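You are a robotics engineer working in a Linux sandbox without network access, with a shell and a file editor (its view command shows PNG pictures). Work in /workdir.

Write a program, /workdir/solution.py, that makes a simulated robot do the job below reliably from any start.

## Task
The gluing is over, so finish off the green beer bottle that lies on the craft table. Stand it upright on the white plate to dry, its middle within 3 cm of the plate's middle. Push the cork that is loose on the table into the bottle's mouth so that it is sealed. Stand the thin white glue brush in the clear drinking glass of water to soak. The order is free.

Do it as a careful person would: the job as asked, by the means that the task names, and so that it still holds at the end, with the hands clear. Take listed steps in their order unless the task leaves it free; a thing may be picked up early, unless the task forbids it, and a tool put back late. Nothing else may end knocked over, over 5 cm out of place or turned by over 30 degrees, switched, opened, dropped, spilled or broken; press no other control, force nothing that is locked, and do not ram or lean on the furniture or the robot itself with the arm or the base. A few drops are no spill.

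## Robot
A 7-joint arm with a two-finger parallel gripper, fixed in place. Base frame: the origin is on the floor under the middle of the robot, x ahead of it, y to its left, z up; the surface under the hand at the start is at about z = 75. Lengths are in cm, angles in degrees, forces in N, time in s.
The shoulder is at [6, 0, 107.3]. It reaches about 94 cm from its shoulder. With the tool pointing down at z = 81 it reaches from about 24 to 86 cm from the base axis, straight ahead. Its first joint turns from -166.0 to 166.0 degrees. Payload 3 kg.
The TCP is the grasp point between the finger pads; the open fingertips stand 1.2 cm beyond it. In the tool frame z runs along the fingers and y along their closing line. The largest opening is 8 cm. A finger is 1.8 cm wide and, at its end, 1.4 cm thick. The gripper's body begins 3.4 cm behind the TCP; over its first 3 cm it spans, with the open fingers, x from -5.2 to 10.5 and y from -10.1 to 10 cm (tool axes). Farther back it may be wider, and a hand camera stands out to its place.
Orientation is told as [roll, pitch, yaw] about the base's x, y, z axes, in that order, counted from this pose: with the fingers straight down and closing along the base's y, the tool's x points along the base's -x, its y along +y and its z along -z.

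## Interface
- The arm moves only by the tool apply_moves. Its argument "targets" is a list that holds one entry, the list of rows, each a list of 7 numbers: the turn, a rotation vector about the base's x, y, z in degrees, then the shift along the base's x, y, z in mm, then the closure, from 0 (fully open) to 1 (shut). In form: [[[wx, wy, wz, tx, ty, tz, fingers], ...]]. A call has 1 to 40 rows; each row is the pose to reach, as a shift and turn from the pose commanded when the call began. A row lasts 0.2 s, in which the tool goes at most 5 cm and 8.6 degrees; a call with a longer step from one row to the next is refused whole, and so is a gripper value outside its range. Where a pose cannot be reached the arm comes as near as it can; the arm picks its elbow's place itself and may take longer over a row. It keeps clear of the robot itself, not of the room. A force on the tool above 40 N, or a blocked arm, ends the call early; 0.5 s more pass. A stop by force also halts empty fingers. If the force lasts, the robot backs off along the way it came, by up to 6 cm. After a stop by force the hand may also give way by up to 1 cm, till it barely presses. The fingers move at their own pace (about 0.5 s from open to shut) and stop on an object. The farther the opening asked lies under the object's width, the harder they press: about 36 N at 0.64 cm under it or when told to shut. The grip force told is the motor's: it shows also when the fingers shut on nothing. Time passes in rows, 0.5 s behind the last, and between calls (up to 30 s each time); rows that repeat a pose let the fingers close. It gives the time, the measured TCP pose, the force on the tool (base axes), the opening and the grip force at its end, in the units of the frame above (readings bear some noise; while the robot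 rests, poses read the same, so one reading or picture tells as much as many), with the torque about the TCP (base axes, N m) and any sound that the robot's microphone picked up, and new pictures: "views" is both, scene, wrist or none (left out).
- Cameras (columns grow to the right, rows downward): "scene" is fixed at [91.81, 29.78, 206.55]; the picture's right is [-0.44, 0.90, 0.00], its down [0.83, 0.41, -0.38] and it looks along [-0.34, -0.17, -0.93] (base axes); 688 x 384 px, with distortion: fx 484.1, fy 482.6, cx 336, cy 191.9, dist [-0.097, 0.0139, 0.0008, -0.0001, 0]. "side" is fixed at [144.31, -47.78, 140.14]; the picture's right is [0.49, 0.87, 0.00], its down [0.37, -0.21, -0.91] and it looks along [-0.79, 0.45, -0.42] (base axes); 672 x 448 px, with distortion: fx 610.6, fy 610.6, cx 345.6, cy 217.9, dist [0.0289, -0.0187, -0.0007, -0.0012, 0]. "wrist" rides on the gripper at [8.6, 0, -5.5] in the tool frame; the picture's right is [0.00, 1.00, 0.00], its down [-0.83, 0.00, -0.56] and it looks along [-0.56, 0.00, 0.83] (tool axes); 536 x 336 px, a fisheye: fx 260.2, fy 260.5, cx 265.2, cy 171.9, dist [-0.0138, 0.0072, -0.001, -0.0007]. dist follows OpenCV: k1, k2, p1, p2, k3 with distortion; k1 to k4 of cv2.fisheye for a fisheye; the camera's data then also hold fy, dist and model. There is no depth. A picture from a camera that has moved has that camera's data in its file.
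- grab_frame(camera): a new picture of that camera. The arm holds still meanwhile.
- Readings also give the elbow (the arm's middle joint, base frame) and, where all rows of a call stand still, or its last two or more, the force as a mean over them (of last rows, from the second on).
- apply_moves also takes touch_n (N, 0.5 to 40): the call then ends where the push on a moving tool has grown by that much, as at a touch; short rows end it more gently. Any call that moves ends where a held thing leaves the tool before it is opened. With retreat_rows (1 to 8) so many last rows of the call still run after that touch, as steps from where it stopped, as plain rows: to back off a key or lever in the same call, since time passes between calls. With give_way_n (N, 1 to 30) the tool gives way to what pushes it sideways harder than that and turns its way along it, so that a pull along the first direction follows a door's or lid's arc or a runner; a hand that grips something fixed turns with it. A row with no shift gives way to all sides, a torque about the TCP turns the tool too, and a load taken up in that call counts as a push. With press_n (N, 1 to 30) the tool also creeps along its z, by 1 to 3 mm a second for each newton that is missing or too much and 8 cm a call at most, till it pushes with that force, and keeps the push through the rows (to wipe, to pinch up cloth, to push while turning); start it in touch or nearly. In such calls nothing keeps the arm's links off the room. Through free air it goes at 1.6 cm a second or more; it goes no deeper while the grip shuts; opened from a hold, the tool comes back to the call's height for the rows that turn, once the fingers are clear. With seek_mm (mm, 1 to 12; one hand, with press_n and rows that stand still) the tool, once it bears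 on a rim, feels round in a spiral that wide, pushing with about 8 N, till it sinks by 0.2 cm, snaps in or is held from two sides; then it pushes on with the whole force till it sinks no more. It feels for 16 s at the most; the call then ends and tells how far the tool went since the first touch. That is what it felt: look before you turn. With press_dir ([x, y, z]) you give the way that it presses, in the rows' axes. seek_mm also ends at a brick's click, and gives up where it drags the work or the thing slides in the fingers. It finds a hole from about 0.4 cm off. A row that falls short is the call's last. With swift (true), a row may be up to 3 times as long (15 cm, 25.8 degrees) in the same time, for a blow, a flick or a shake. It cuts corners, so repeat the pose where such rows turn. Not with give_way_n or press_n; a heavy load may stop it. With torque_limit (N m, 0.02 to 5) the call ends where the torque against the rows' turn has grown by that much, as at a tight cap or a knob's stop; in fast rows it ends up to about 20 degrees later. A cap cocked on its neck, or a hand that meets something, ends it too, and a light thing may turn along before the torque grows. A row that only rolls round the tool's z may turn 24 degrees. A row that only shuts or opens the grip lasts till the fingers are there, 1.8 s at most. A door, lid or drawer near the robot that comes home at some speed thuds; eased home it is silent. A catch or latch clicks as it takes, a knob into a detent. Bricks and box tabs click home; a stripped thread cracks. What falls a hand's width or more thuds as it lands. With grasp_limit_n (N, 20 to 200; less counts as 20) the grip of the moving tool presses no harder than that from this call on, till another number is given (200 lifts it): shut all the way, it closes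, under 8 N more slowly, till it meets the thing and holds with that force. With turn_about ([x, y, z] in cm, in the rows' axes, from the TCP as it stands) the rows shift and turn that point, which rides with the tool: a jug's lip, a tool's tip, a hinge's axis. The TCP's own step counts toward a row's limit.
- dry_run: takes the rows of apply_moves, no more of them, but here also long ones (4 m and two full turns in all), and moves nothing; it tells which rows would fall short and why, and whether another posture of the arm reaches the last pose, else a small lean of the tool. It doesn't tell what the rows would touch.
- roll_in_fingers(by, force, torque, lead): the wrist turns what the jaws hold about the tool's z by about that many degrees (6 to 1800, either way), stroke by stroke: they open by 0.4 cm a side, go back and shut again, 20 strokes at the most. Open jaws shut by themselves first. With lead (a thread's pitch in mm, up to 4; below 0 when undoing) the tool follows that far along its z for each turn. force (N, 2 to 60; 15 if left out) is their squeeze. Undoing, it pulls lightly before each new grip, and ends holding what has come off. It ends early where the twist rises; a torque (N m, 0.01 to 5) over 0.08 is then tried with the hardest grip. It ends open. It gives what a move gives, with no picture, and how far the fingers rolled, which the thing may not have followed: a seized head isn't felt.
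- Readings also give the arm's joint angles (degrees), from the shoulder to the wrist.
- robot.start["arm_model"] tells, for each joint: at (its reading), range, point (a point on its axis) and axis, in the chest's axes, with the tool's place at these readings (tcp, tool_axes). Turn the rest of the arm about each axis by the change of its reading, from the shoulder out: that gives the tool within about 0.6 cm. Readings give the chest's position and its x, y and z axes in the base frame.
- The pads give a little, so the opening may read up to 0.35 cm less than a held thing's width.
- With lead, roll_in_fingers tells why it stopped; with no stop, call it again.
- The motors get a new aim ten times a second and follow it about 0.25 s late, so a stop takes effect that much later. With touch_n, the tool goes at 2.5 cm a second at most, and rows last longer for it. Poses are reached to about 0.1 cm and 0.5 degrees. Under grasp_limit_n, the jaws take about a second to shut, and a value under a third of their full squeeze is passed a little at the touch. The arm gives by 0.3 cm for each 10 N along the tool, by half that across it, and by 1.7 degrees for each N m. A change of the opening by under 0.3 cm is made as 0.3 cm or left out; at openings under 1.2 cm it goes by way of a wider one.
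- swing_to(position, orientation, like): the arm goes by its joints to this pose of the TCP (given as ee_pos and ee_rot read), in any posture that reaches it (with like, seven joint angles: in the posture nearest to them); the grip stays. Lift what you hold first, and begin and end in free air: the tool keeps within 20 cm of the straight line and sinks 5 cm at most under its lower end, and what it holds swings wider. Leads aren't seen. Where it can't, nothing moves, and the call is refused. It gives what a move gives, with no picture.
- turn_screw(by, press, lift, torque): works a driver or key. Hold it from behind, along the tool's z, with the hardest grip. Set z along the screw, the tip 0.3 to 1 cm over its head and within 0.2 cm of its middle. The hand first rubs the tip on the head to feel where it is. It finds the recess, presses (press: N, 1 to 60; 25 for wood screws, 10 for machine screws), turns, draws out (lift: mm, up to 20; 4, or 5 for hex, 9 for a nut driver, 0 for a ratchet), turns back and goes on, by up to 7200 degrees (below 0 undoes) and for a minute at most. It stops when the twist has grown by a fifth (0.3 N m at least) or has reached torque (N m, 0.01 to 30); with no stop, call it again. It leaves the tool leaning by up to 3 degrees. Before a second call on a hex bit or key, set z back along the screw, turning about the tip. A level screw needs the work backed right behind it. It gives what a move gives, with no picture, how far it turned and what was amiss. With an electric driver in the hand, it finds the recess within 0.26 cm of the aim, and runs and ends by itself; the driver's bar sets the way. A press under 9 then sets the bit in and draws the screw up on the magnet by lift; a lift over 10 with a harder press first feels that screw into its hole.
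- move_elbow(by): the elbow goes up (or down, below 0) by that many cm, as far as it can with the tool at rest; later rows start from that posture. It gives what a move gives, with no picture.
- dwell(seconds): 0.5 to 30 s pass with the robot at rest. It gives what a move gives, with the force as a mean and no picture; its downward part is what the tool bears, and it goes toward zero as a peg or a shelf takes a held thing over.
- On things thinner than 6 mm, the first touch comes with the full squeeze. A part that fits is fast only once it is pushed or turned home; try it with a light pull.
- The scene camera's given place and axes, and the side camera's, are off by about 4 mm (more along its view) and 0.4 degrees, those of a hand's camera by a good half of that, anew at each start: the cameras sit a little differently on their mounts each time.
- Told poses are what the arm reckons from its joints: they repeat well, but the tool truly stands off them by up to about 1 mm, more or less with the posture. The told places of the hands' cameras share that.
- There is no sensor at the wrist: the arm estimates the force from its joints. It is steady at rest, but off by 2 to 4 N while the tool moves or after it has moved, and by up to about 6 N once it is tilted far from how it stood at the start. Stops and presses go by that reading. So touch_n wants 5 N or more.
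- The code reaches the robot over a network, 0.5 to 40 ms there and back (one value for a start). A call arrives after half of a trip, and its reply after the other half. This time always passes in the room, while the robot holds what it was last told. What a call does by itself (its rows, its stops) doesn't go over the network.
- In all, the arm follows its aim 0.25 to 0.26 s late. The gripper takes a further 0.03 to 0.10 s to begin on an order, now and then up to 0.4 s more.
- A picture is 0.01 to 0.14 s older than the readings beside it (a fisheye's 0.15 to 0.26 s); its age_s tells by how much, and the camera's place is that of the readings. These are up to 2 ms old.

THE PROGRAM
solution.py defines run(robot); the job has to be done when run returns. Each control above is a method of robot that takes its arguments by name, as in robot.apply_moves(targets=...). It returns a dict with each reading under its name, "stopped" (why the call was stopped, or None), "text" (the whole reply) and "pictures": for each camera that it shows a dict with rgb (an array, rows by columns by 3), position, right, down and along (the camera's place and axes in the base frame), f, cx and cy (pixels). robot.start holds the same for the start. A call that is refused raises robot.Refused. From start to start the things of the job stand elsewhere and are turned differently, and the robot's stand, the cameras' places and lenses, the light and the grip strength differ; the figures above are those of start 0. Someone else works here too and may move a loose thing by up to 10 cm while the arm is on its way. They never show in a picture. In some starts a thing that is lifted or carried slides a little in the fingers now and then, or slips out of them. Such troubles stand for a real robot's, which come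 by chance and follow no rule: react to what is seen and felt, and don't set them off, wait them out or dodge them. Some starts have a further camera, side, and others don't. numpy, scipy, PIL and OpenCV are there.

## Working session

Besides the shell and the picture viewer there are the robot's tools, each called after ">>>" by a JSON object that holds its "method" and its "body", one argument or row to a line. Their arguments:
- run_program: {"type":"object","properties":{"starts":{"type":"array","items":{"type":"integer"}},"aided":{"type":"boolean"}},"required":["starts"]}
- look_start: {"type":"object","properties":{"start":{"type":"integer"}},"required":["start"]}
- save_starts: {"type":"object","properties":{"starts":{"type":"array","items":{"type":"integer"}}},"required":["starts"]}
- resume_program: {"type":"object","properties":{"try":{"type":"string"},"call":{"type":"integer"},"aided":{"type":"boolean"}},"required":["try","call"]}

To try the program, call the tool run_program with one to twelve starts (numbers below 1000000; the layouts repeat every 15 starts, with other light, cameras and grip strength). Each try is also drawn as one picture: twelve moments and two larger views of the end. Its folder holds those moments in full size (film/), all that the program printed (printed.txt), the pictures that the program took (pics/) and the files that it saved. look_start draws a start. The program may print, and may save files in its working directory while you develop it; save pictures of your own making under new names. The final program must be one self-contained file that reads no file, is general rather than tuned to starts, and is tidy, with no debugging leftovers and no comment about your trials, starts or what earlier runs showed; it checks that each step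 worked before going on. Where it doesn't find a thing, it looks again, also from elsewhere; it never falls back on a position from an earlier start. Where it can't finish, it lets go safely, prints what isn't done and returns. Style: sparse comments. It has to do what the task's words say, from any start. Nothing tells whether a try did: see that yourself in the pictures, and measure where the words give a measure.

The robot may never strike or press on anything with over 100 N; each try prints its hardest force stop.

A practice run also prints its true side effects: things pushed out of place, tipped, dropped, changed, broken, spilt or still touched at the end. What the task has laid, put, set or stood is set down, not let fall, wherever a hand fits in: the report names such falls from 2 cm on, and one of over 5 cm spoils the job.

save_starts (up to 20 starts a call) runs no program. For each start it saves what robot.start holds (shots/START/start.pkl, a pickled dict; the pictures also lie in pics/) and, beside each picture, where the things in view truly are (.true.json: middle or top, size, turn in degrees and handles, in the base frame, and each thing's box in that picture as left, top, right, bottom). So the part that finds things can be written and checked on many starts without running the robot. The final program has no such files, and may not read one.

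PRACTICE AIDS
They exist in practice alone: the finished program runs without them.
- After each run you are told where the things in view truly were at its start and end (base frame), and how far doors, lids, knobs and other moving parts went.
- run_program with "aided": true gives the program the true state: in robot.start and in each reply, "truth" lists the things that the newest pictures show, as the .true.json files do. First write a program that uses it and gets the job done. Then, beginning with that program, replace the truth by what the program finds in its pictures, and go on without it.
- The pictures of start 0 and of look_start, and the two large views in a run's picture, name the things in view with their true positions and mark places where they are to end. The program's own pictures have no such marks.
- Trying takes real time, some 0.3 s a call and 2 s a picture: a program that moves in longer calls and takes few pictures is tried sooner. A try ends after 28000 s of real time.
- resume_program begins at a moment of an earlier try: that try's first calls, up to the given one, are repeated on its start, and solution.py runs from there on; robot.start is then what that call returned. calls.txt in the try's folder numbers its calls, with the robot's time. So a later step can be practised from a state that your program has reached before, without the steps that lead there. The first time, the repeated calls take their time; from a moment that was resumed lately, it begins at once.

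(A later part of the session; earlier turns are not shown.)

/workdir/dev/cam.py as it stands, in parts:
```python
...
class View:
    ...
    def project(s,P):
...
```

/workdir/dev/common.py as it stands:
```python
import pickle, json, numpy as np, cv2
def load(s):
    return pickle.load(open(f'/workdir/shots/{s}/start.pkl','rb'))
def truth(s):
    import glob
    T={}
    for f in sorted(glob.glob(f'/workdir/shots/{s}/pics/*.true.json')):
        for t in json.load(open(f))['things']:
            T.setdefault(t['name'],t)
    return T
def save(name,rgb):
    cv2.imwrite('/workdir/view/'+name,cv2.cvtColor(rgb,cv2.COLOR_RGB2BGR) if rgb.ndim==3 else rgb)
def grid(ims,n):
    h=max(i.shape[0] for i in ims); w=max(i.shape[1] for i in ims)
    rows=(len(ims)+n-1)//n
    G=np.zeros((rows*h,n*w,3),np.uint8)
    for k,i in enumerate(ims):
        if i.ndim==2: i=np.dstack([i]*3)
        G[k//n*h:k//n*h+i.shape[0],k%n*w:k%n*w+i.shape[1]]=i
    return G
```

>>> {"method": "run_program", "body": {
  "starts": [30,32,34,35,37,38,39,40,43,44],
  "aided": true
}}

```text
start 30: the program ran to its end; ended at 15 s after 19 calls; force stops 0; side effects: none; picture: runs/005_start30/film.png
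truly, at the start (base frame, cm): beer bottle middle [41.4, 14.0, 78.7], turned -148.0 degrees; plate top [64.6, 24.3, 75.3], turned 90.0 degrees; glue brush middle [49.3, 33.1, 75.4], turned -110.0 degrees; rinsing glass middle [62.7, -9.6, 80.0], turned 19.0 degrees; blue sand jar lid middle [35.0, -9.5, 82.6], turned 78.0 degrees; small spray bottle trigger middle [39.0, -28.0, 93.0], turned to -0.0 degrees (shut 0.0, open 20.0); blue sand jar middle [35.0, -9.5, 78.9], turned 78.0 degrees; red sand jar lid middle [35.8, -19.0, 82.6], turned 87.0 degrees; glue jar lid middle [37.8, 21.9, 75.7], turned 89.0 degrees
truly, at the end (base frame, cm): beer bottle middle [41.4, 14.0, 78.7], turned -148.0 degrees; plate top [64.6, 24.3, 75.3], turned 90.0 degrees; glue brush middle [49.3, 33.1, 75.4], turned -110.0 degrees; rinsing glass middle [62.7, -9.6, 80.0], turned 19.0 degrees; small spray bottle trigger middle [39.0, -28.0, 93.0], turned to -0.0 degrees (shut 0.0, open 20.0); banding wheel plate middle [43.5, -40.5, 80.5], turned to -0.0 degrees (shut 0.0, open 360.0); dial middle [57.0, -53.5, 79.8], turned to 0.0 degrees (shut 0.0, open 355.0); small spray bottle middle [36.0, -28.5, 86.2], turned -170.0 degrees; spares drawer middle [39.1, -62.9, 86.7], slid to 0.0 (shut 0.0, open 9.5); banding wheel middle [43.5, -40.5, 77.3], turned 90.0 degrees; kitchen timer middle [57.0, -53.5, 76.7], turned 90.0 degrees; glue stick middle [34.5, -53.5, 79.8], turned 90.0 degrees; water bowl middle [70.0, -39.0, 77.8], turned 90.0 degrees; red sand jar lid middle [35.8, -19.0, 82.6], turned 87.0 degrees; mixing cup middle [61.5, -19.5, 78.0], turned 90.0 degrees; sticks drawer middle [39.1, -62.9, 78.5], slid to 0.0 (shut 0.0, open 9.5)
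truly, parts that move: small spray bottle trigger turns from 0 (shut) to 20 (open) degrees: -0 at the start, -0 to -0 on the way, -0 at the end; banding wheel plate turns from 0 (shut) to 360 (open) degrees: -0 at the start, -0 to -0 on the way, -0 at the end; spares drawer slides from 0 (shut) to 95 (open) mm: 0 at the start, 0 to 0 on the way, 0 at the end; dial turns from 0 (shut) to 355 (open) degrees: 0 at the start, 0 to 0 on the way, 0 at the end; sticks drawer slides from 0 (shut) to 95 (open) mm: 0 at the start, 0 to 0 on the way, 0 at the end
-42.0 42.0

start 32: the program ran to its end; ended at 17 s after 19 calls; force stops 0; side effects: none; picture: runs/005_start32/film.png
truly, at the start (base frame, cm): beer bottle middle [41.4, 19.0, 78.7], turned -148.0 degrees; plate top [64.6, 29.3, 75.3], turned 90.0 degrees; glue brush middle [49.3, 38.2, 75.4], turned -110.0 degrees; rinsing glass middle [64.4, -5.4, 80.0], turned 89.0 degrees; paint bottle cap middle [33.9, 45.6, 86.2], turned 110.0 degrees; purple paint tube cap middle [31.5, 43.6, 84.5], turned -67.0 degrees; paint bottle cap middle [35.0, 43.7, 85.0], turned 60.0 degrees; white paint tube cap middle [37.5, 45.9, 84.6], turned 108.0 degrees; pink paint tube cap middle [36.5, 42.3, 84.5], turned 37.0 degrees; purple paint tube middle [32.1, 43.9, 80.1], turned -67.0 degrees; paint bottle middle [33.9, 45.6, 81.0], turned 110.0 degrees; white paint tube middle [37.0, 45.7, 80.1], turned 108.0 degrees; pink paint tube middle [36.2, 42.6, 80.0], turned 37.0 degrees; paint bottle middle [35.0, 43.7, 80.4], turned 60.0 degrees; flame tin middle [34.5, 44.9, 79.6], turned 90.0 degrees; glue jar middle [37.8, 35.4, 79.7], turned 90.0 degrees
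truly, at the end (base frame, cm): beer bottle middle [41.4, 19.0, 78.7], turned -148.0 degrees; plate top [64.6, 29.3, 75.3], turned 90.0 degrees; glue brush middle [49.3, 38.2, 75.4], turned -110.0 degrees; rinsing glass middle [64.4, -5.4, 80.0], turned 89.0 degrees; spares drawer middle [39.1, -57.9, 86.7], slid to 0.0 (shut 0.0, open 9.5); tubes drawer middle [39.1, -68.1, 86.7], slid to 0.0 (shut 0.0, open 9.5); mini drawer chest middle [38.5, -63.0, 83.5], turned 90.0 degrees; glue stick middle [34.5, -48.5, 79.8], turned 90.0 degrees; sticks drawer middle [39.1, -57.9, 78.5], slid to 0.0 (shut 0.0, open 9.5); corks drawer middle [39.1, -68.1, 78.5], slid to 0.0 (shut 0.0, open 9.5); banding wheel plate middle [43.5, -35.5, 80.5], turned to -0.0 degrees (shut 0.0, open 360.0); small spray bottle trigger middle [39.0, -23.0, 93.0], turned to -0.0 degrees (shut 0.0, open 20.0); dial middle [57.0, -48.5, 79.8], turned to 0.0 degrees (shut 0.0, open 355.0); banding wheel middle [43.5, -35.5, 77.3], turned 90.0 degrees; kitchen timer middle [57.0, -48.5, 76.7], turned 90.0 degrees; small spray bottle middle [36.0, -23.5, 86.2], turned -170.0 degrees
truly, parts that move: small spray bottle trigger turns from 0 (shut) to 20 (open) degrees: -0 at the start, -0 to -0 on the way, -0 at the end; banding wheel plate turns from 0 (shut) to 360 (open) degrees: -0 at the start, -0 to -0 on the way, -0 at the end; spares drawer slides from 0 (shut) to 95 (open) mm: 0 at the start, 0 to 0 on the way, 0 at the end; sticks drawer slides from 0 (shut) to 95 (open) mm: 0 at the start, 0 to 0 on the way, 0 at the end; dial turns from 0 (shut) to 355 (open) degrees: 0 at the start, 0 to 0 on the way, 0 at the end; tubes drawer slides from 0 (shut) to 95 (open) mm: 0 at the start, 0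 to 0 on the way, 0 at the end; corks drawer slides from 0 (shut) to 95 (open) mm: 0 at the start, 0 to 0 on the way, 0 at the end
-60.0 42.0

start 34: the program ran to its end; ended at 17 s after 19 calls; force stops 0; side effects: none; picture: runs/005_start34/film.png
truly, at the start (base frame, cm): beer bottle middle [41.4, 14.0, 78.7], turned -148.0 degrees; plate top [73.6, 22.7, 75.3], turned -76.0 degrees; glue brush middle [56.1, 33.1, 75.4], turned -99.0 degrees; rinsing glass middle [59.3, -6.9, 80.0], turned 26.0 degrees; blue sand jar lid middle [35.0, -9.5, 82.6], turned 78.0 degrees; small spray bottle trigger middle [39.0, -28.0, 93.0], turned to -0.0 degrees (shut 0.0, open 20.0); blue sand jar middle [35.0, -9.5, 78.9], turned 78.0 degrees; red sand jar lid middle [35.8, -19.0, 82.6], turned 87.0 degrees; funnel middle [47.7, -17.6, 79.1], turned -70.0 degrees; red sand jar middle [35.8, -19.0, 78.9], turned 87.0 degrees; yellow sand jar middle [67.5, 3.5, 78.9], turned 82.0 degrees; glue jar lid middle [37.8, 21.9, 75.7], turned 89.0 degrees; small spray bottle middle [36.0, -28.5, 86.2], turned -170.0 degrees; glue jar middle [37.8, 30.3, 79.7], turned 90.0 degrees
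truly, at the end (base frame, cm): beer bottle middle [41.4, 14.0, 78.7], turned -148.0 degrees; plate top [73.6, 22.7, 75.3], turned -76.0 degrees; glue brush middle [56.1, 33.1, 75.4], turned -99.0 degrees; rinsing glass middle [59.3, -6.9, 80.0], turned 26.0 degrees; spares drawer middle [39.1, -62.9, 86.7], slid to 0.0 (shut 0.0, open 9.5); mini drawer chest middle [38.5, -68.0, 83.5], turned 90.0 degrees; glue stick middle [34.5, -53.5, 79.8], turned 90.0 degrees; tubes drawer middle [39.1, -73.1, 86.7], slid to 0.0 (shut 0.0, open 9.5); sticks drawer middle [39.1, -62.9, 78.5], slid to 0.0 (shut 0.0, open 9.5); small spray bottle trigger middle [39.0, -28.0, 93.0], turned to -0.0 degrees (shut 0.0, open 20.0); banding wheel plate middle [43.5, -40.5, 80.5], turned to -0.0 degrees (shut 0.0, open 360.0); corks drawer middle [39.1, -73.1, 78.5], slid to 0.0 (shut 0.0, open 9.5); dial middle [57.0, -53.5, 79.8], turned to 0.0 degrees (shut 0.0, open 355.0); small spray bottle middle [36.0, -28.5, 86.2], turned -170.0 degrees; banding wheel middle [43.5, -40.5, 77.3], turned 90.0 degrees; kitchen timer middle [57.0, -53.5, 76.7], turned 90.0 degrees
truly, parts that move: small spray bottle trigger turns from 0 (shut) to 20 (open) degrees: -0 at the start, -0 to -0 on the way, -0 at the end; banding wheel plate turns from 0 (shut) to 360 (open) degrees: -0 at the start, -0 to -0 on the way, -0 at the end; spares drawer slides from 0 (shut) to 95 (open) mm: 0 at the start, 0 to 0 on the way, 0 at the end; sticks drawer slides from 0 (shut) to 95 (open) mm: 0 at the start, 0 to 0 on the way, 0 at the end; dial turns from 0 (shut) to 355 (open) degrees: 0 at the start, 0 to 0 on the way, 0 at the end; tubes drawer slides from 0 (shut) to 95 (open) mm: 0 at the start, 0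 to 0 on the way, 0 at the end; corks drawer slides from 0 (shut) to 95 (open) mm: 0 at the start, 0 to 0 on the way, 0 at the end
-62.0 40.0

start 35: the program ran to its end; ended at 15 s after 19 calls; force stops 0; side effects: none; picture: runs/005_start35/film.png
truly, at the start (base frame, cm): beer bottle middle [46.4, 19.0, 78.7], turned -148.0 degrees; plate top [77.6, 27.9, 75.3], turned -6.0 degrees; glue brush middle [54.3, 38.1, 75.4], turned -110.0 degrees; rinsing glass middle [51.8, -0.8, 80.0], turned -85.0 degrees; blue sand jar lid middle [40.0, -4.5, 82.6], turned 78.0 degrees; small spray bottle trigger middle [44.0, -23.0, 93.0], turned to -0.0 degrees (shut 0.0, open 20.0); red sand jar lid middle [40.8, -14.0, 82.6], turned 87.0 degrees; blue sand jar middle [40.0, -4.5, 78.9], turned 78.0 degrees; funnel middle [52.7, -12.6, 79.1], turned -70.0 degrees; red sand jar middle [40.8, -14.0, 78.9], turned 87.0 degrees; small spray bottle middle [41.0, -23.5, 86.2], turned -170.0 degrees; yellow sand jar middle [72.5, 8.5, 78.9], turned 82.0 degrees; mixing cup middle [66.5, -14.5, 78.0], turned 90.0 degrees; glue jar lid middle [42.8, 26.9, 75.7], turned 89.0 degrees; glue jar middle [42.8, 35.3, 79.7], turned 90.0 degrees
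truly, at the end (base frame, cm): beer bottle middle [46.4, 19.0, 78.7], turned -148.0 degrees; plate top [77.6, 27.9, 75.3], turned -6.0 degrees; glue brush middle [54.3, 38.1, 75.4], turned -110.0 degrees; rinsing glass middle [51.8, -0.8, 80.0], turned -85.0 degrees; spares drawer middle [44.1, -57.9, 86.7], slid to 0.0 (shut 0.0, open 9.5); tubes drawer middle [44.1, -68.1, 86.7], slid to 0.0 (shut 0.0, open 9.5); mini drawer chest middle [43.5, -63.0, 83.5], turned 90.0 degrees; glue stick middle [39.5, -48.5, 79.8], turned 90.0 degrees; sticks drawer middle [44.1, -57.9, 78.5], slid to 0.0 (shut 0.0, open 9.5); corks drawer middle [44.1, -68.1, 78.5], slid to 0.0 (shut 0.0, open 9.5); small spray bottle trigger middle [44.0, -23.0, 93.0], turned to -0.0 degrees (shut 0.0, open 20.0); banding wheel plate middle [48.5, -35.5, 80.5], turned to -0.0 degrees (shut 0.0, open 360.0); dial middle [62.0, -48.5, 79.8], turned to 0.0 degrees (shut 0.0, open 355.0); banding wheel middle [48.5, -35.5, 77.3], turned 90.0 degrees; small spray bottle middle [41.0, -23.5, 86.2], turned -170.0 degrees; kitchen timer middle [62.0, -48.5, 76.7], turned 90.0 degrees
truly, parts that move: small spray bottle trigger turns from 0 (shut) to 20 (open) degrees: -0 at the start, -0 to -0 on the way, -0 at the end; banding wheel plate turns from 0 (shut) to 360 (open) degrees: -0 at the start, -0 to -0 on the way, -0 at the end; spares drawer slides from 0 (shut) to 95 (open) mm: 0 at the start, 0 to 0 on the way, 0 at the end; sticks drawer slides from 0 (shut) to 95 (open) mm: 0 at the start, 0 to 0 on the way, 0 at the end; dial turns from 0 (shut) to 355 (open) degrees: 0 at the start, 0 to 0 on the way, 0 at the end; tubes drawer slides from 0 (shut) to 95 (open) mm: 0 at the start, 0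 to 0 on the way, 0 at the end; corks drawer slides from 0 (shut) to 95 (open) mm: 0 at the start, 0 to 0 on the way, 0 at the end
-58.0 38.799999999999955

start 37: the program ran to its end; ended at 17 s after 19 calls; force stops 0; side effects: none; picture: runs/005_start37/film.png
truly, at the start (base frame, cm): beer bottle middle [41.4, 19.0, 78.7], turned -148.0 degrees; plate top [64.6, 29.3, 75.3], turned 90.0 degrees; glue brush middle [50.7, 44.1, 75.4], turned 173.0 degrees; rinsing glass middle [63.7, -2.7, 80.0], turned 165.0 degrees; paint bottle cap middle [33.9, 45.6, 86.2], turned 110.0 degrees; paint bottle cap middle [35.0, 43.7, 85.0], turned 60.0 degrees; pink paint tube cap middle [36.5, 42.3, 84.5], turned 37.0 degrees; purple paint tube cap middle [31.5, 43.6, 84.5], turned -67.0 degrees; white paint tube cap middle [37.5, 45.9, 84.6], turned 108.0 degrees; pink paint tube middle [36.2, 42.6, 80.0], turned 37.0 degrees; purple paint tube middle [32.1, 43.9, 80.1], turned -67.0 degrees; white paint tube middle [37.0, 45.7, 80.1], turned 108.0 degrees; paint bottle middle [33.9, 45.6, 81.0], turned 110.0 degrees; paint bottle middle [35.0, 43.7, 80.4], turned 60.0 degrees; glue jar middle [37.8, 35.4, 79.7], turned 90.0 degrees; flame tin middle [34.5, 44.9, 79.6], turned 90.0 degrees
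truly, at the end (base frame, cm): beer bottle middle [41.4, 19.0, 78.7], turned -148.0 degrees; plate top [64.6, 29.3, 75.3], turned 90.0 degrees; glue brush middle [50.7, 44.1, 75.4], turned 173.0 degrees; rinsing glass middle [63.7, -2.7, 80.0], turned 165.0 degrees; spares drawer middle [39.1, -57.9, 86.7], slid to 0.0 (shut 0.0, open 9.5); tubes drawer middle [39.1, -68.1, 86.7], slid to 0.0 (shut 0.0, open 9.5); mini drawer chest middle [38.5, -63.0, 83.5], turned 90.0 degrees; glue stick middle [34.5, -48.5, 79.8], turned 90.0 degrees; sticks drawer middle [39.1, -57.9, 78.5], slid to 0.0 (shut 0.0, open 9.5); corks drawer middle [39.1, -68.1, 78.5], slid to 0.0 (shut 0.0, open 9.5); banding wheel plate middle [43.5, -35.5, 80.5], turned to -0.0 degrees (shut 0.0, open 360.0); small spray bottle trigger middle [39.0, -23.0, 93.0], turned to -0.0 degrees (shut 0.0, open 20.0); dial middle [57.0, -48.5, 79.8], turned to 0.0 degrees (shut 0.0, open 355.0); banding wheel middle [43.5, -35.5, 77.3], turned 90.0 degrees; kitchen timer middle [57.0, -48.5, 76.7], turned 90.0 degrees; small spray bottle middle [36.0, -23.5, 86.2], turned -170.0 degrees
truly, parts that move: small spray bottle trigger turns from 0 (shut) to 20 (open) degrees: -0 at the start, -0 to -0 on the way, -0 at the end; banding wheel plate turns from 0 (shut) to 360 (open) degrees: -0 at the start, -0 to -0 on the way, -0 at the end; spares drawer slides from 0 (shut) to 95 (open) mm: 0 at the start, 0 to 0 on the way, 0 at the end; sticks drawer slides from 0 (shut) to 95 (open) mm: 0 at the start, 0 to 0 on the way, 0 at the end; dial turns from 0 (shut) to 355 (open) degrees: 0 at the start, 0 to 0 on the way, 0 at the end; tubes drawer slides from 0 (shut) to 95 (open) mm: 0 at the start, 0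 to 0 on the way, 0 at the end; corks drawer slides from 0 (shut) to 95 (open) mm: 0 at the start, 0 to 0 on the way, 0 at the end
-62.0 42.0

start 38: the program ran to its end; ended at 14 s after 19 calls; force stops 0; side effects: none; picture: runs/005_start38/film.png
truly, at the start (base frame, cm): beer bottle middle [48.6, 61.0, 78.7], turned 32.0 degrees; plate top [19.7, 51.8, 75.3], turned -8.0 degrees; glue brush middle [39.1, 32.6, 75.4], turned -10.0 degrees; rinsing glass middle [26.2, 81.4, 80.0], turned -85.0 degrees; plate middle [19.7, 51.8, 76.1], turned -8.0 degrees; bottle cork middle [2.0, 70.0, 76.6], turned -90.0 degrees; teaspoon middle [19.0, 34.5, 75.7], turned 4.0 degrees
truly, at the end (base frame, cm): beer bottle middle [48.6, 61.0, 78.7], turned 32.0 degrees; plate top [19.7, 51.8, 75.3], turned -8.0 degrees; glue brush middle [39.1, 32.6, 75.4], turned -10.0 degrees; rinsing glass middle [26.2, 81.4, 80.0], turned -85.0 degrees; pink paint tube cap middle [53.5, 37.8, 84.5], turned -143.0 degrees; paint bottle cap middle [56.1, 34.4, 86.2], turned -70.0 degrees; paint bottle cap middle [55.0, 36.3, 85.0], turned -120.0 degrees; white paint tube cap middle [52.5, 34.2, 84.6], turned -72.0 degrees; purple paint tube cap middle [58.5, 36.4, 84.5], turned 113.0 degrees; glue jar middle [52.2, 44.7, 79.7], turned -90.0 degrees; white paint tube middle [53.0, 34.3, 80.1], turned -72.0 degrees; paint bottle middle [55.0, 36.3, 80.4], turned -120.0 degrees; purple paint tube middle [57.9, 36.1, 80.1], turned 113.0 degrees; paint bottle middle [56.1, 34.4, 81.0], turned -70.0 degrees; flame tin middle [55.5, 35.1, 79.6], turned -90.0 degrees; glue jar lid middle [52.2, 53.1, 75.7], turned -91.0 degrees
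46.0 110.0

start 39: the program ran to its end; ended at 14 s after 19 calls; force stops 0; side effects: none; picture: runs/005_start39/film.png
truly, at the start (base frame, cm): beer bottle middle [39.1, -12.3, 78.7], turned 167.0 degrees; plate top [68.7, -27.4, 75.3], turned 37.0 degrees; glue brush middle [58.3, -4.4, 75.4], turned -155.0 degrees; rinsing glass middle [41.1, -40.0, 80.0], turned -40.0 degrees; pink paint tube cap middle [52.1, 7.6, 84.5], turned -8.0 degrees; paint bottle cap middle [52.1, 9.7, 85.0], turned 15.0 degrees; white paint tube cap middle [55.4, 9.4, 84.6], turned 63.0 degrees; paint bottle cap middle [52.7, 11.8, 86.2], turned 65.0 degrees; glue jar middle [48.2, 1.8, 79.7], turned 45.0 degrees; purple paint tube cap middle [49.6, 12.1, 84.5], turned -112.0 degrees; white paint tube middle [54.9, 9.6, 80.1], turned 63.0 degrees; paint bottle middle [52.1, 9.7, 80.4], turned 15.0 degrees; purple paint tube middle [50.2, 11.8, 80.1], turned -112.0 degrees; paint bottle middle [52.7, 11.8, 81.0], turned 65.0 degrees; glue jar lid middle [42.2, -4.2, 75.7], turned 44.0 degrees; flame tin middle [52.6, 10.8, 79.6], turned 45.0 degrees
truly, at the end (base frame, cm): beer bottle middle [39.1, -12.3, 78.7], turned 167.0 degrees; plate top [68.7, -27.4, 75.3], turned 37.0 degrees; glue brush middle [58.3, -4.4, 75.4], turned -155.0 degrees; rinsing glass middle [41.1, -40.0, 80.0], turned -40.0 degrees; small spray bottle trigger middle [7.8, -40.3, 93.0], turned to -0.0 degrees (shut 0.0, open 20.0); mixing cup middle [29.7, -50.2, 78.0], turned 45.0 degrees; water bowl middle [21.9, -70.0, 77.8], turned 45.0 degrees; sponge middle [36.8, -61.5, 76.6]; banding wheel plate middle [2.1, -52.3, 80.5], turned to -0.0 degrees (shut 0.0,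 open 360.0); dial middle [2.5, -71.1, 79.8], turned to 0.0 degrees (shut 0.0, open 355.0); funnel middle [21.3, -39.2, 79.1], turned -115.0 degrees; small spray bottle middle [5.3, -38.5, 86.2], turned 145.0 degrees; banding wheel middle [2.1, -52.3, 77.3], turned 45.0 degrees; kitchen timer middle [2.5, -71.1, 76.7], turned 45.0 degrees; red sand jar lid middle [11.9, -31.7, 82.6], turned 42.0 degrees; red sand jar middle [11.9, -31.7, 78.9], turned 42.0 degrees
truly, parts that move: small spray bottle trigger turns from 0 (shut) to 20 (open) degrees: -0 at the start, -0 to -0 on the way, -0 at the end; banding wheel plate turns from 0 (shut) to 360 (open) degrees: -0 at the start, -0 to -0 on the way, -0 at the end; dial turns from 0 (shut) to 355 (open) degrees: 0 at the start, 0 to 0 on the way, 0 at the end
-74.0 -8.0

start 40: the program ran to its end; ended at 16 s after 19 calls; force stops 0; side effects: none; picture: runs/005_start40/film.png
truly, at the start (base frame, cm): beer bottle middle [35.6, -15.8, 78.7], turned 167.0 degrees; plate top [59.3, -25.0, 75.3], turned 45.0 degrees; glue brush middle [54.8, -7.9, 75.4], turned -155.0 degrees; rinsing glass middle [38.0, -48.9, 80.0], turned 172.0 degrees; small spray bottle trigger middle [4.3, -43.8, 93.0], turned to -0.0 degrees (shut 0.0, open 20.0); red sand jar lid middle [8.3, -35.2, 82.6], turned 42.0 degrees; small spray bottle middle [1.8, -42.1, 86.2], turned 145.0 degrees; blue sand jar lid middle [14.5, -27.9, 82.6], turned 33.0 degrees; funnel middle [17.7, -42.7, 79.1], turned -115.0 degrees; red sand jar middle [8.3, -35.2, 78.9], turned 42.0 degrees; blue sand jar middle [14.5, -27.9, 78.9], turned 33.0 degrees; mixing cup middle [26.2, -53.7, 78.0], turned 45.0 degrees; banding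 wheel plate middle [-1.4, -55.9, 80.5], turned to -0.0 degrees (shut 0.0, open 360.0)
truly, at the end (base frame, cm): beer bottle middle [35.6, -15.8, 78.7], turned 167.0 degrees; plate top [59.3, -25.0, 75.3], turned 45.0 degrees; glue brush middle [54.8, -7.9, 75.4], turned -155.0 degrees; rinsing glass middle [38.0, -48.9, 80.0], turned 172.0 degrees; small spray bottle trigger middle [4.3, -43.8, 93.0], turned to -0.0 degrees (shut 0.0, open 20.0); banding wheel plate middle [-1.4, -55.9, 80.5], turned to -0.0 degrees (shut 0.0, open 360.0); dial middle [-1.1, -74.6, 79.8], turned to 0.0 degrees (shut 0.0, open 355.0); small spray bottle middle [1.8, -42.1, 86.2], turned 145.0 degrees; spares drawer middle [-20.4, -68.6, 86.7], slid to 0.0 (shut 0.0, open 9.5); banding wheel middle [-1.4, -55.9, 77.3], turned 45.0 degrees; kitchen timer middle [-1.1, -74.6, 76.7], turned 45.0 degrees; glue stick middle [-17.0, -58.7, 79.8], turned 45.0 degrees; water bowl middle [18.4, -73.5, 77.8], turned 45.0 degrees; red sand jar lid middle [8.3, -35.2, 82.6], turned 42.0 degrees; mixing cup middle [26.2, -53.7, 78.0], turned 45.0 degrees; sticks drawer middle [-20.4, -68.6, 78.5], slid to 0.0 (shut 0.0, open 9.5)
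truly, parts that move: small spray bottle trigger turns from 0 (shut) to 20 (open) degrees: -0 at the start, -0 to -0 on the way, -0 at the end; banding wheel plate turns from 0 (shut) to 360 (open) degrees: -0 at the start, -0 to -0 on the way, -0 at the end; spares drawer slides from 0 (shut) to 95 (open) mm: 0 at the start, 0 to 0 on the way, 0 at the end; dial turns from 0 (shut) to 355 (open) degrees: 0 at the start, 0 to 0 on the way, 0 at the end; sticks drawer slides from 0 (shut) to 95 (open) mm: 0 at the start, 0 to 0 on the way, 0 at the end
-92.0 -6.0

start 43: the program ran to its end; ended at 18 s after 19 calls; force stops 0; side effects: none; picture: runs/005_start43/film.png
truly, at the start (base frame, cm): beer bottle middle [41.4, 19.0, 78.7], turned -148.0 degrees; plate top [75.0, 25.6, 75.3], turned -91.0 degrees; glue brush middle [52.0, 44.2, 75.4], turned 150.0 degrees; rinsing glass middle [72.8, -5.5, 80.0], turned -89.0 degrees; paint bottle cap middle [33.9, 45.6, 86.2], turned 110.0 degrees; paint bottle cap middle [35.0, 43.7, 85.0], turned 60.0 degrees; pink paint tube cap middle [36.5, 42.2, 84.5], turned 37.0 degrees; white paint tube cap middle [37.5, 45.8, 84.6], turned 108.0 degrees; purple paint tube cap middle [31.5, 43.6, 84.5], turned -67.0 degrees; pink paint tube middle [36.2, 42.6, 80.0], turned 37.0 degrees; glue jar middle [37.8, 35.3, 79.7], turned 90.0 degrees; white paint tube middle [37.0, 45.7, 80.1], turned 108.0 degrees; purple paint tube middle [32.1, 43.9, 80.1], turned -67.0 degrees; paint bottle middle [35.0, 43.7, 80.4], turned 60.0 degrees; paint bottle middle [33.9, 45.6, 81.0], turned 110.0 degrees; flame tin middle [34.5, 44.9, 79.6], turned 90.0 degrees
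truly, at the end (base frame, cm): beer bottle middle [41.4, 19.0, 78.7], turned -148.0 degrees; plate top [75.0, 25.6, 75.3], turned -91.0 degrees; glue brush middle [52.0, 44.2, 75.4], turned 150.0 degrees; rinsing glass middle [72.8, -5.5, 80.0], turned -89.0 degrees; spares drawer middle [39.1, -57.9, 86.7], slid to 0.0 (shut 0.0, open 9.5); tubes drawer middle [39.1, -68.1, 86.7], slid to 0.0 (shut 0.0, open 9.5); mini drawer chest middle [38.5, -63.0, 83.5], turned 90.0 degrees; glue stick middle [34.5, -48.5, 79.8], turned 90.0 degrees; sticks drawer middle [39.1, -57.9, 78.5], slid to 0.0 (shut 0.0, open 9.5); corks drawer middle [39.1, -68.1, 78.5], slid to 0.0 (shut 0.0, open 9.5); banding wheel plate middle [43.5, -35.5, 80.5], turned to -0.0 degrees (shut 0.0, open 360.0); small spray bottle trigger middle [39.0, -23.0, 93.0], turned to -0.0 degrees (shut 0.0, open 20.0); dial middle [57.0, -48.5, 79.8], turned to 0.0 degrees (shut 0.0, open 355.0); banding wheel middle [43.5, -35.5, 77.3], turned 90.0 degrees; kitchen timer middle [57.0, -48.5, 76.7], turned 90.0 degrees; small spray bottle middle [36.0, -23.5, 86.2], turned -170.0 degrees
truly, parts that move: small spray bottle trigger turns from 0 (shut) to 20 (open) degrees: -0 at the start, -0 to -0 on the way, -0 at the end; banding wheel plate turns from 0 (shut) to 360 (open) degrees: -0 at the start, -0 to -0 on the way, -0 at the end; spares drawer slides from 0 (shut) to 95 (open) mm: 0 at the start, 0 to 0 on the way, 0 at the end; sticks drawer slides from 0 (shut) to 95 (open) mm: 0 at the start, 0 to 0 on the way, 0 at the end; dial turns from 0 (shut) to 355 (open) degrees: 0 at the start, 0 to 0 on the way, 0 at the end; tubes drawer slides from 0 (shut) to 95 (open) mm: 0 at the start, 0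 to 0 on the way, 0 at the end; corks drawer slides from 0 (shut) to 95 (open) mm: 0 at the start, 0 to 0 on the way, 0 at the end
-60.0 42.0

start 44: the program ran to its end; ended at 15 s after 19 calls; force stops 0; side effects: none; picture: runs/005_start44/film.png
truly, at the start (base frame, cm): beer bottle middle [36.4, 19.0, 78.7], turned -148.0 degrees; plate top [63.4, 26.0, 75.3], turned -99.0 degrees; glue brush middle [44.3, 38.1, 75.4], turned -110.0 degrees; rinsing glass middle [54.8, -3.1, 80.0], turned 65.0 degrees; pink paint tube cap middle [31.5, 42.2, 84.5], turned 37.0 degrees; paint bottle cap middle [30.0, 43.7, 85.0], turned 60.0 degrees; paint bottle cap middle [28.9, 45.6, 86.2], turned 110.0 degrees; purple paint tube cap middle [26.5, 43.6, 84.5], turned -67.0 degrees; white paint tube cap middle [32.5, 45.8, 84.6], turned 108.0 degrees; glue jar middle [32.8, 35.3, 79.7], turned 90.0 degrees; pink paint tube middle [31.2, 42.6, 80.0], turned 37.0 degrees; glue jar lid middle [32.8, 26.9, 75.7], turned 89.0 degrees; purple paint tube middle [27.1, 43.9, 80.1], turned -67.0 degrees; paint bottle middle [30.0, 43.7, 80.4], turned 60.0 degrees; white paint tube middle [32.0, 45.7, 80.1], turned 108.0 degrees; paint bottle middle [28.9, 45.6, 81.0], turned 110.0 degrees
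truly, at the end (base frame, cm): beer bottle middle [36.4, 19.0, 78.7], turned -148.0 degrees; plate top [63.4, 26.0, 75.3], turned -99.0 degrees; glue brush middle [44.3, 38.1, 75.4], turned -110.0 degrees; rinsing glass middle [54.8, -3.1, 80.0], turned 65.0 degrees; spares drawer middle [34.1, -57.9, 86.7], slid to 0.0 (shut 0.0, open 9.5); tubes drawer middle [34.1, -68.1, 86.7], slid to 0.0 (shut 0.0, open 9.5); mini drawer chest middle [33.5, -63.0, 83.5], turned 90.0 degrees; glue stick middle [29.5, -48.5, 79.8], turned 90.0 degrees; sticks drawer middle [34.1, -57.9, 78.5], slid to 0.0 (shut 0.0, open 9.5); dial middle [52.0, -48.5, 79.8], turned to 0.0 degrees (shut 0.0, open 355.0); banding wheel plate middle [38.5, -35.5, 80.5], turned to -0.0 degrees (shut 0.0, open 360.0); small spray bottle trigger middle [34.0, -23.0, 93.0], turned to -0.0 degrees (shut 0.0, open 20.0); kitchen timer middle [52.0, -48.5, 76.7], turned 90.0 degrees; small spray bottle middle [31.0, -23.5, 86.2], turned -170.0 degrees; kitchen scale middle [64.5, -63.0, 75.9], turned 93.0 degrees; water bowl middle [65.0, -34.0, 77.8], turned 90.0 degrees
truly, parts that move: small spray bottle trigger turns from 0 (shut) to 20 (open) degrees: -0 at the start, -0 to -0 on the way, -0 at the end; banding wheel plate turns from 0 (shut) to 360 (open) degrees: -0 at the start, -0 to -0 on the way, -0 at the end; spares drawer slides from 0 (shut) to 95 (open) mm: 0 at the start, 0 to 0 on the way, 0 at the end; sticks drawer slides from 0 (shut) to 95 (open) mm: 0 at the start, 0 to 0 on the way, 0 at the end; dial turns from 0 (shut) to 355 (open) degrees: 0 at the start, 0 to 0 on the way, 0 at the end; tubes drawer slides from 0 (shut) to 95 (open) mm: 0 at the start, 0 to 0 on the way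, 0 at the end; corks drawer slides from 0 (shut) to 95 (open) mm: 0 at the start, 0 to 0 on the way, 0 at the end
-58.0 48.559999999999945
```

```bash
cd /workdir/dev; cat >> common.py <<'E'
def survey(s):
    import glob
    return pickle.load(open(glob.glob(f'/workdir/runs/005_start{s}/survey.pkl')[0],'rb'))
SURV=[30,32,34,35,37,38,39,40,43,44]
E
python3 - <<'E'
from common import *
ims=[]
for s in SURV:
    V=survey(s)['views']
    o=[]
    for i in(1,3,7,10):
        c=V[i]['pic']['rgb'].astype(float); m=(c[...,1]>110)&(c[...,2]<.7*c[...,1])&(c[...,0]>c[...,1]); o.append(np.median(c[m],0).astype(int))
    print(s,*o)
for s,i in[(38,7),(40,7),(43,7),(44,3)]:
    rgb=survey(s)['views'][i]['pic']['rgb']; c=rgb.astype(np.float32)
    m=(c[...,1]>110)&(c[...,2]<.7*c[...,1])&(c[...,0]>c[...,1]); w=np.median(c[m],0)
    L=np.log((c+8)/(w+8))
    a=L[...,0]-L[...,1]; b=L[...,1]-L[...,2]
    ims+=[rgb]+[cv2.applyColorMap(np.clip(128+x*k,0,255).astype(np.uint8),cv2.COLORMAP_TURBO)[...,::-1] for x,k in((a,400),(b,250))]
save('m.png',grid(ims,3))
E
```

```text
30 [255 188  98] [253 171  87] [254 180  90] [245 177  97]
32 [247 178 102] [228 160  88] [254 179  97] [219 154  86]
34 [247 178  95] [232 171  95] [205 150  81] [211 161  89]
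35 [222 165  91] [240 171  95] [252 181 100] [235 158  90]
37 [255 207 116] [238 179 103] [224 167  94] [220 157  84]
38 [247 181 103] [235 165  90] [235 165  88] [249 182 105]
39 [186 133  73] [255 195 109] [254 182 100] [221 148  78]
40 [243 173  98] [243 178 104] [234 170  97] [242 171  94]
43 [246 185 108] [254 193 113] [235 173  99] [200 149  87]
44 [248 186 109] [231 168  96] [229 165  92] [231 167  93]
```

View /workdir/view/m.png

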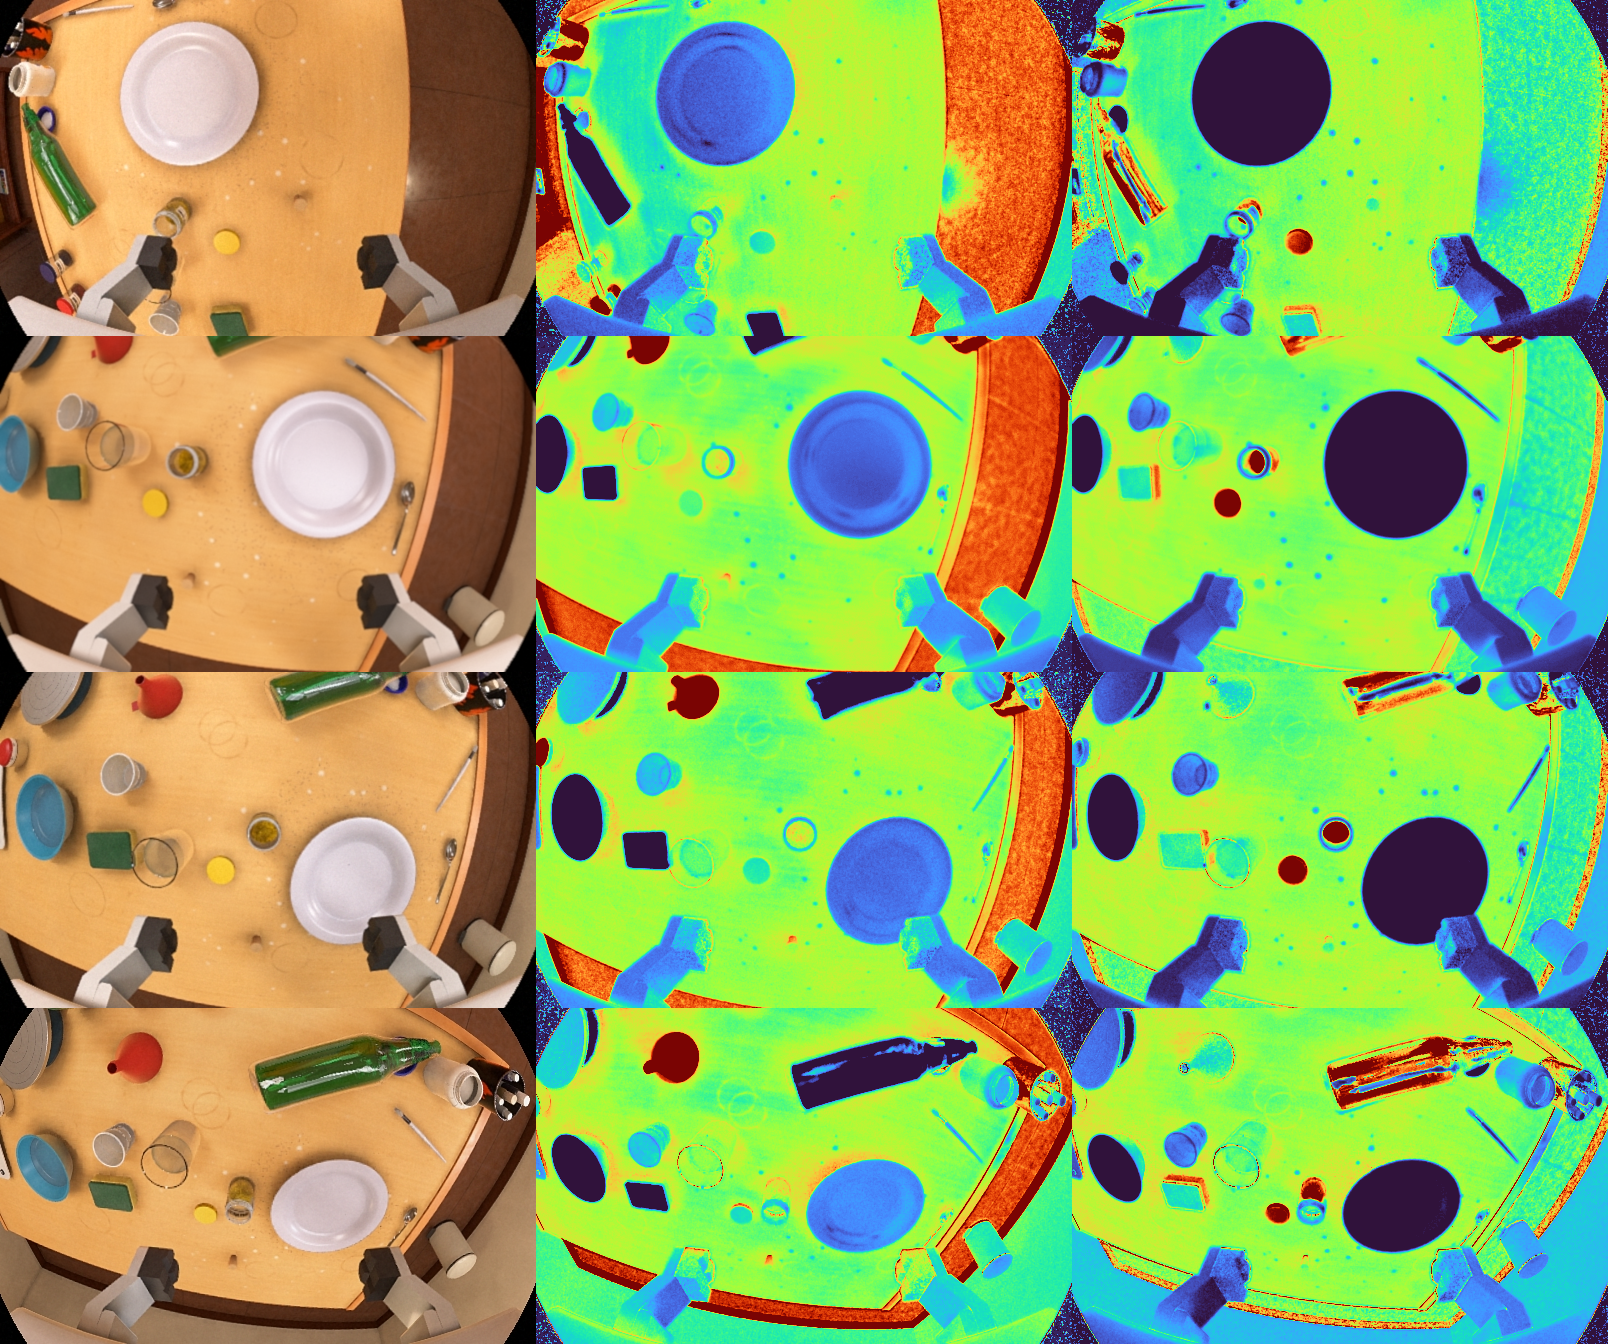

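```bash
cd /workdir/dev; python3 - <<'E'
from common import *
from cam import *
ims=[]
for s in [30,35,39,43]:
    V=[v for v in survey(s)['views'] if v['cam']=='wrist']
    st=np.array([v['pic']['rgb'] for v in V]); im=np.percentile(st,75,axis=0).astype(np.uint8)
    print(s,np.array([v['R'].T@(v['pic']['position']-v['p']) for v in V]).mean(0).round(2),np.array([v['R'].T@(v['pic']['position']-v['p']) for v in V]).std(0).round(3), np.array([v['R'].T@(v['pic']['along']) for v in V]).mean(0).round(4),np.array([v['R'].T@(v['pic']['right']) for v in V]).mean(0).round(4))
    v=View(V[0]['pic']); k=6
    big=cv2.resize(im,None,fx=k,fy=k,interpolation=cv2.INTER_CUBIC)
    for sd in(-1,1):
      for x in(-.88,.88):
        for y in(4,4.8):
          for z in(-.65,1.2):
            u=v.project(V[0]['p']+V[0]['R']@[x,sd*y,z]); cv2.circle(big,tuple(((u+.5)*k).astype(int)),2,(0,255,0) if x>0 else (0,0,255),-1)
    ims+=[big[225*k:300*k,120*k:185*k],big[225*k:300*k,345*k:410*k]]
save('m.png',grid(ims,4))
E
```

```text
30 [ 8.56  0.07 -5.43] [0.048 0.012 0.016] [-5.616e-01  4.000e-04  8.274e-01] [ 6.e-04  1.e+00 -2.e-04]
35 [ 8.66 -0.   -5.39] [0.032 0.072 0.014] [-5.630e-01 -1.000e-04  8.264e-01] [0.0012 1.     0.001 ]
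39 [ 8.47  0.07 -5.44] [0.022 0.04  0.022] [-5.615e-01 -2.000e-04  8.275e-01] [-3.e-04  1.e+00  0.e+00]
43 [ 8.62 -0.04 -5.41] [0.045 0.044 0.02 ] [-5.625e-01 -7.000e-04  8.269e-01] [-1.e-04  1.e+00  8.e-04]
```

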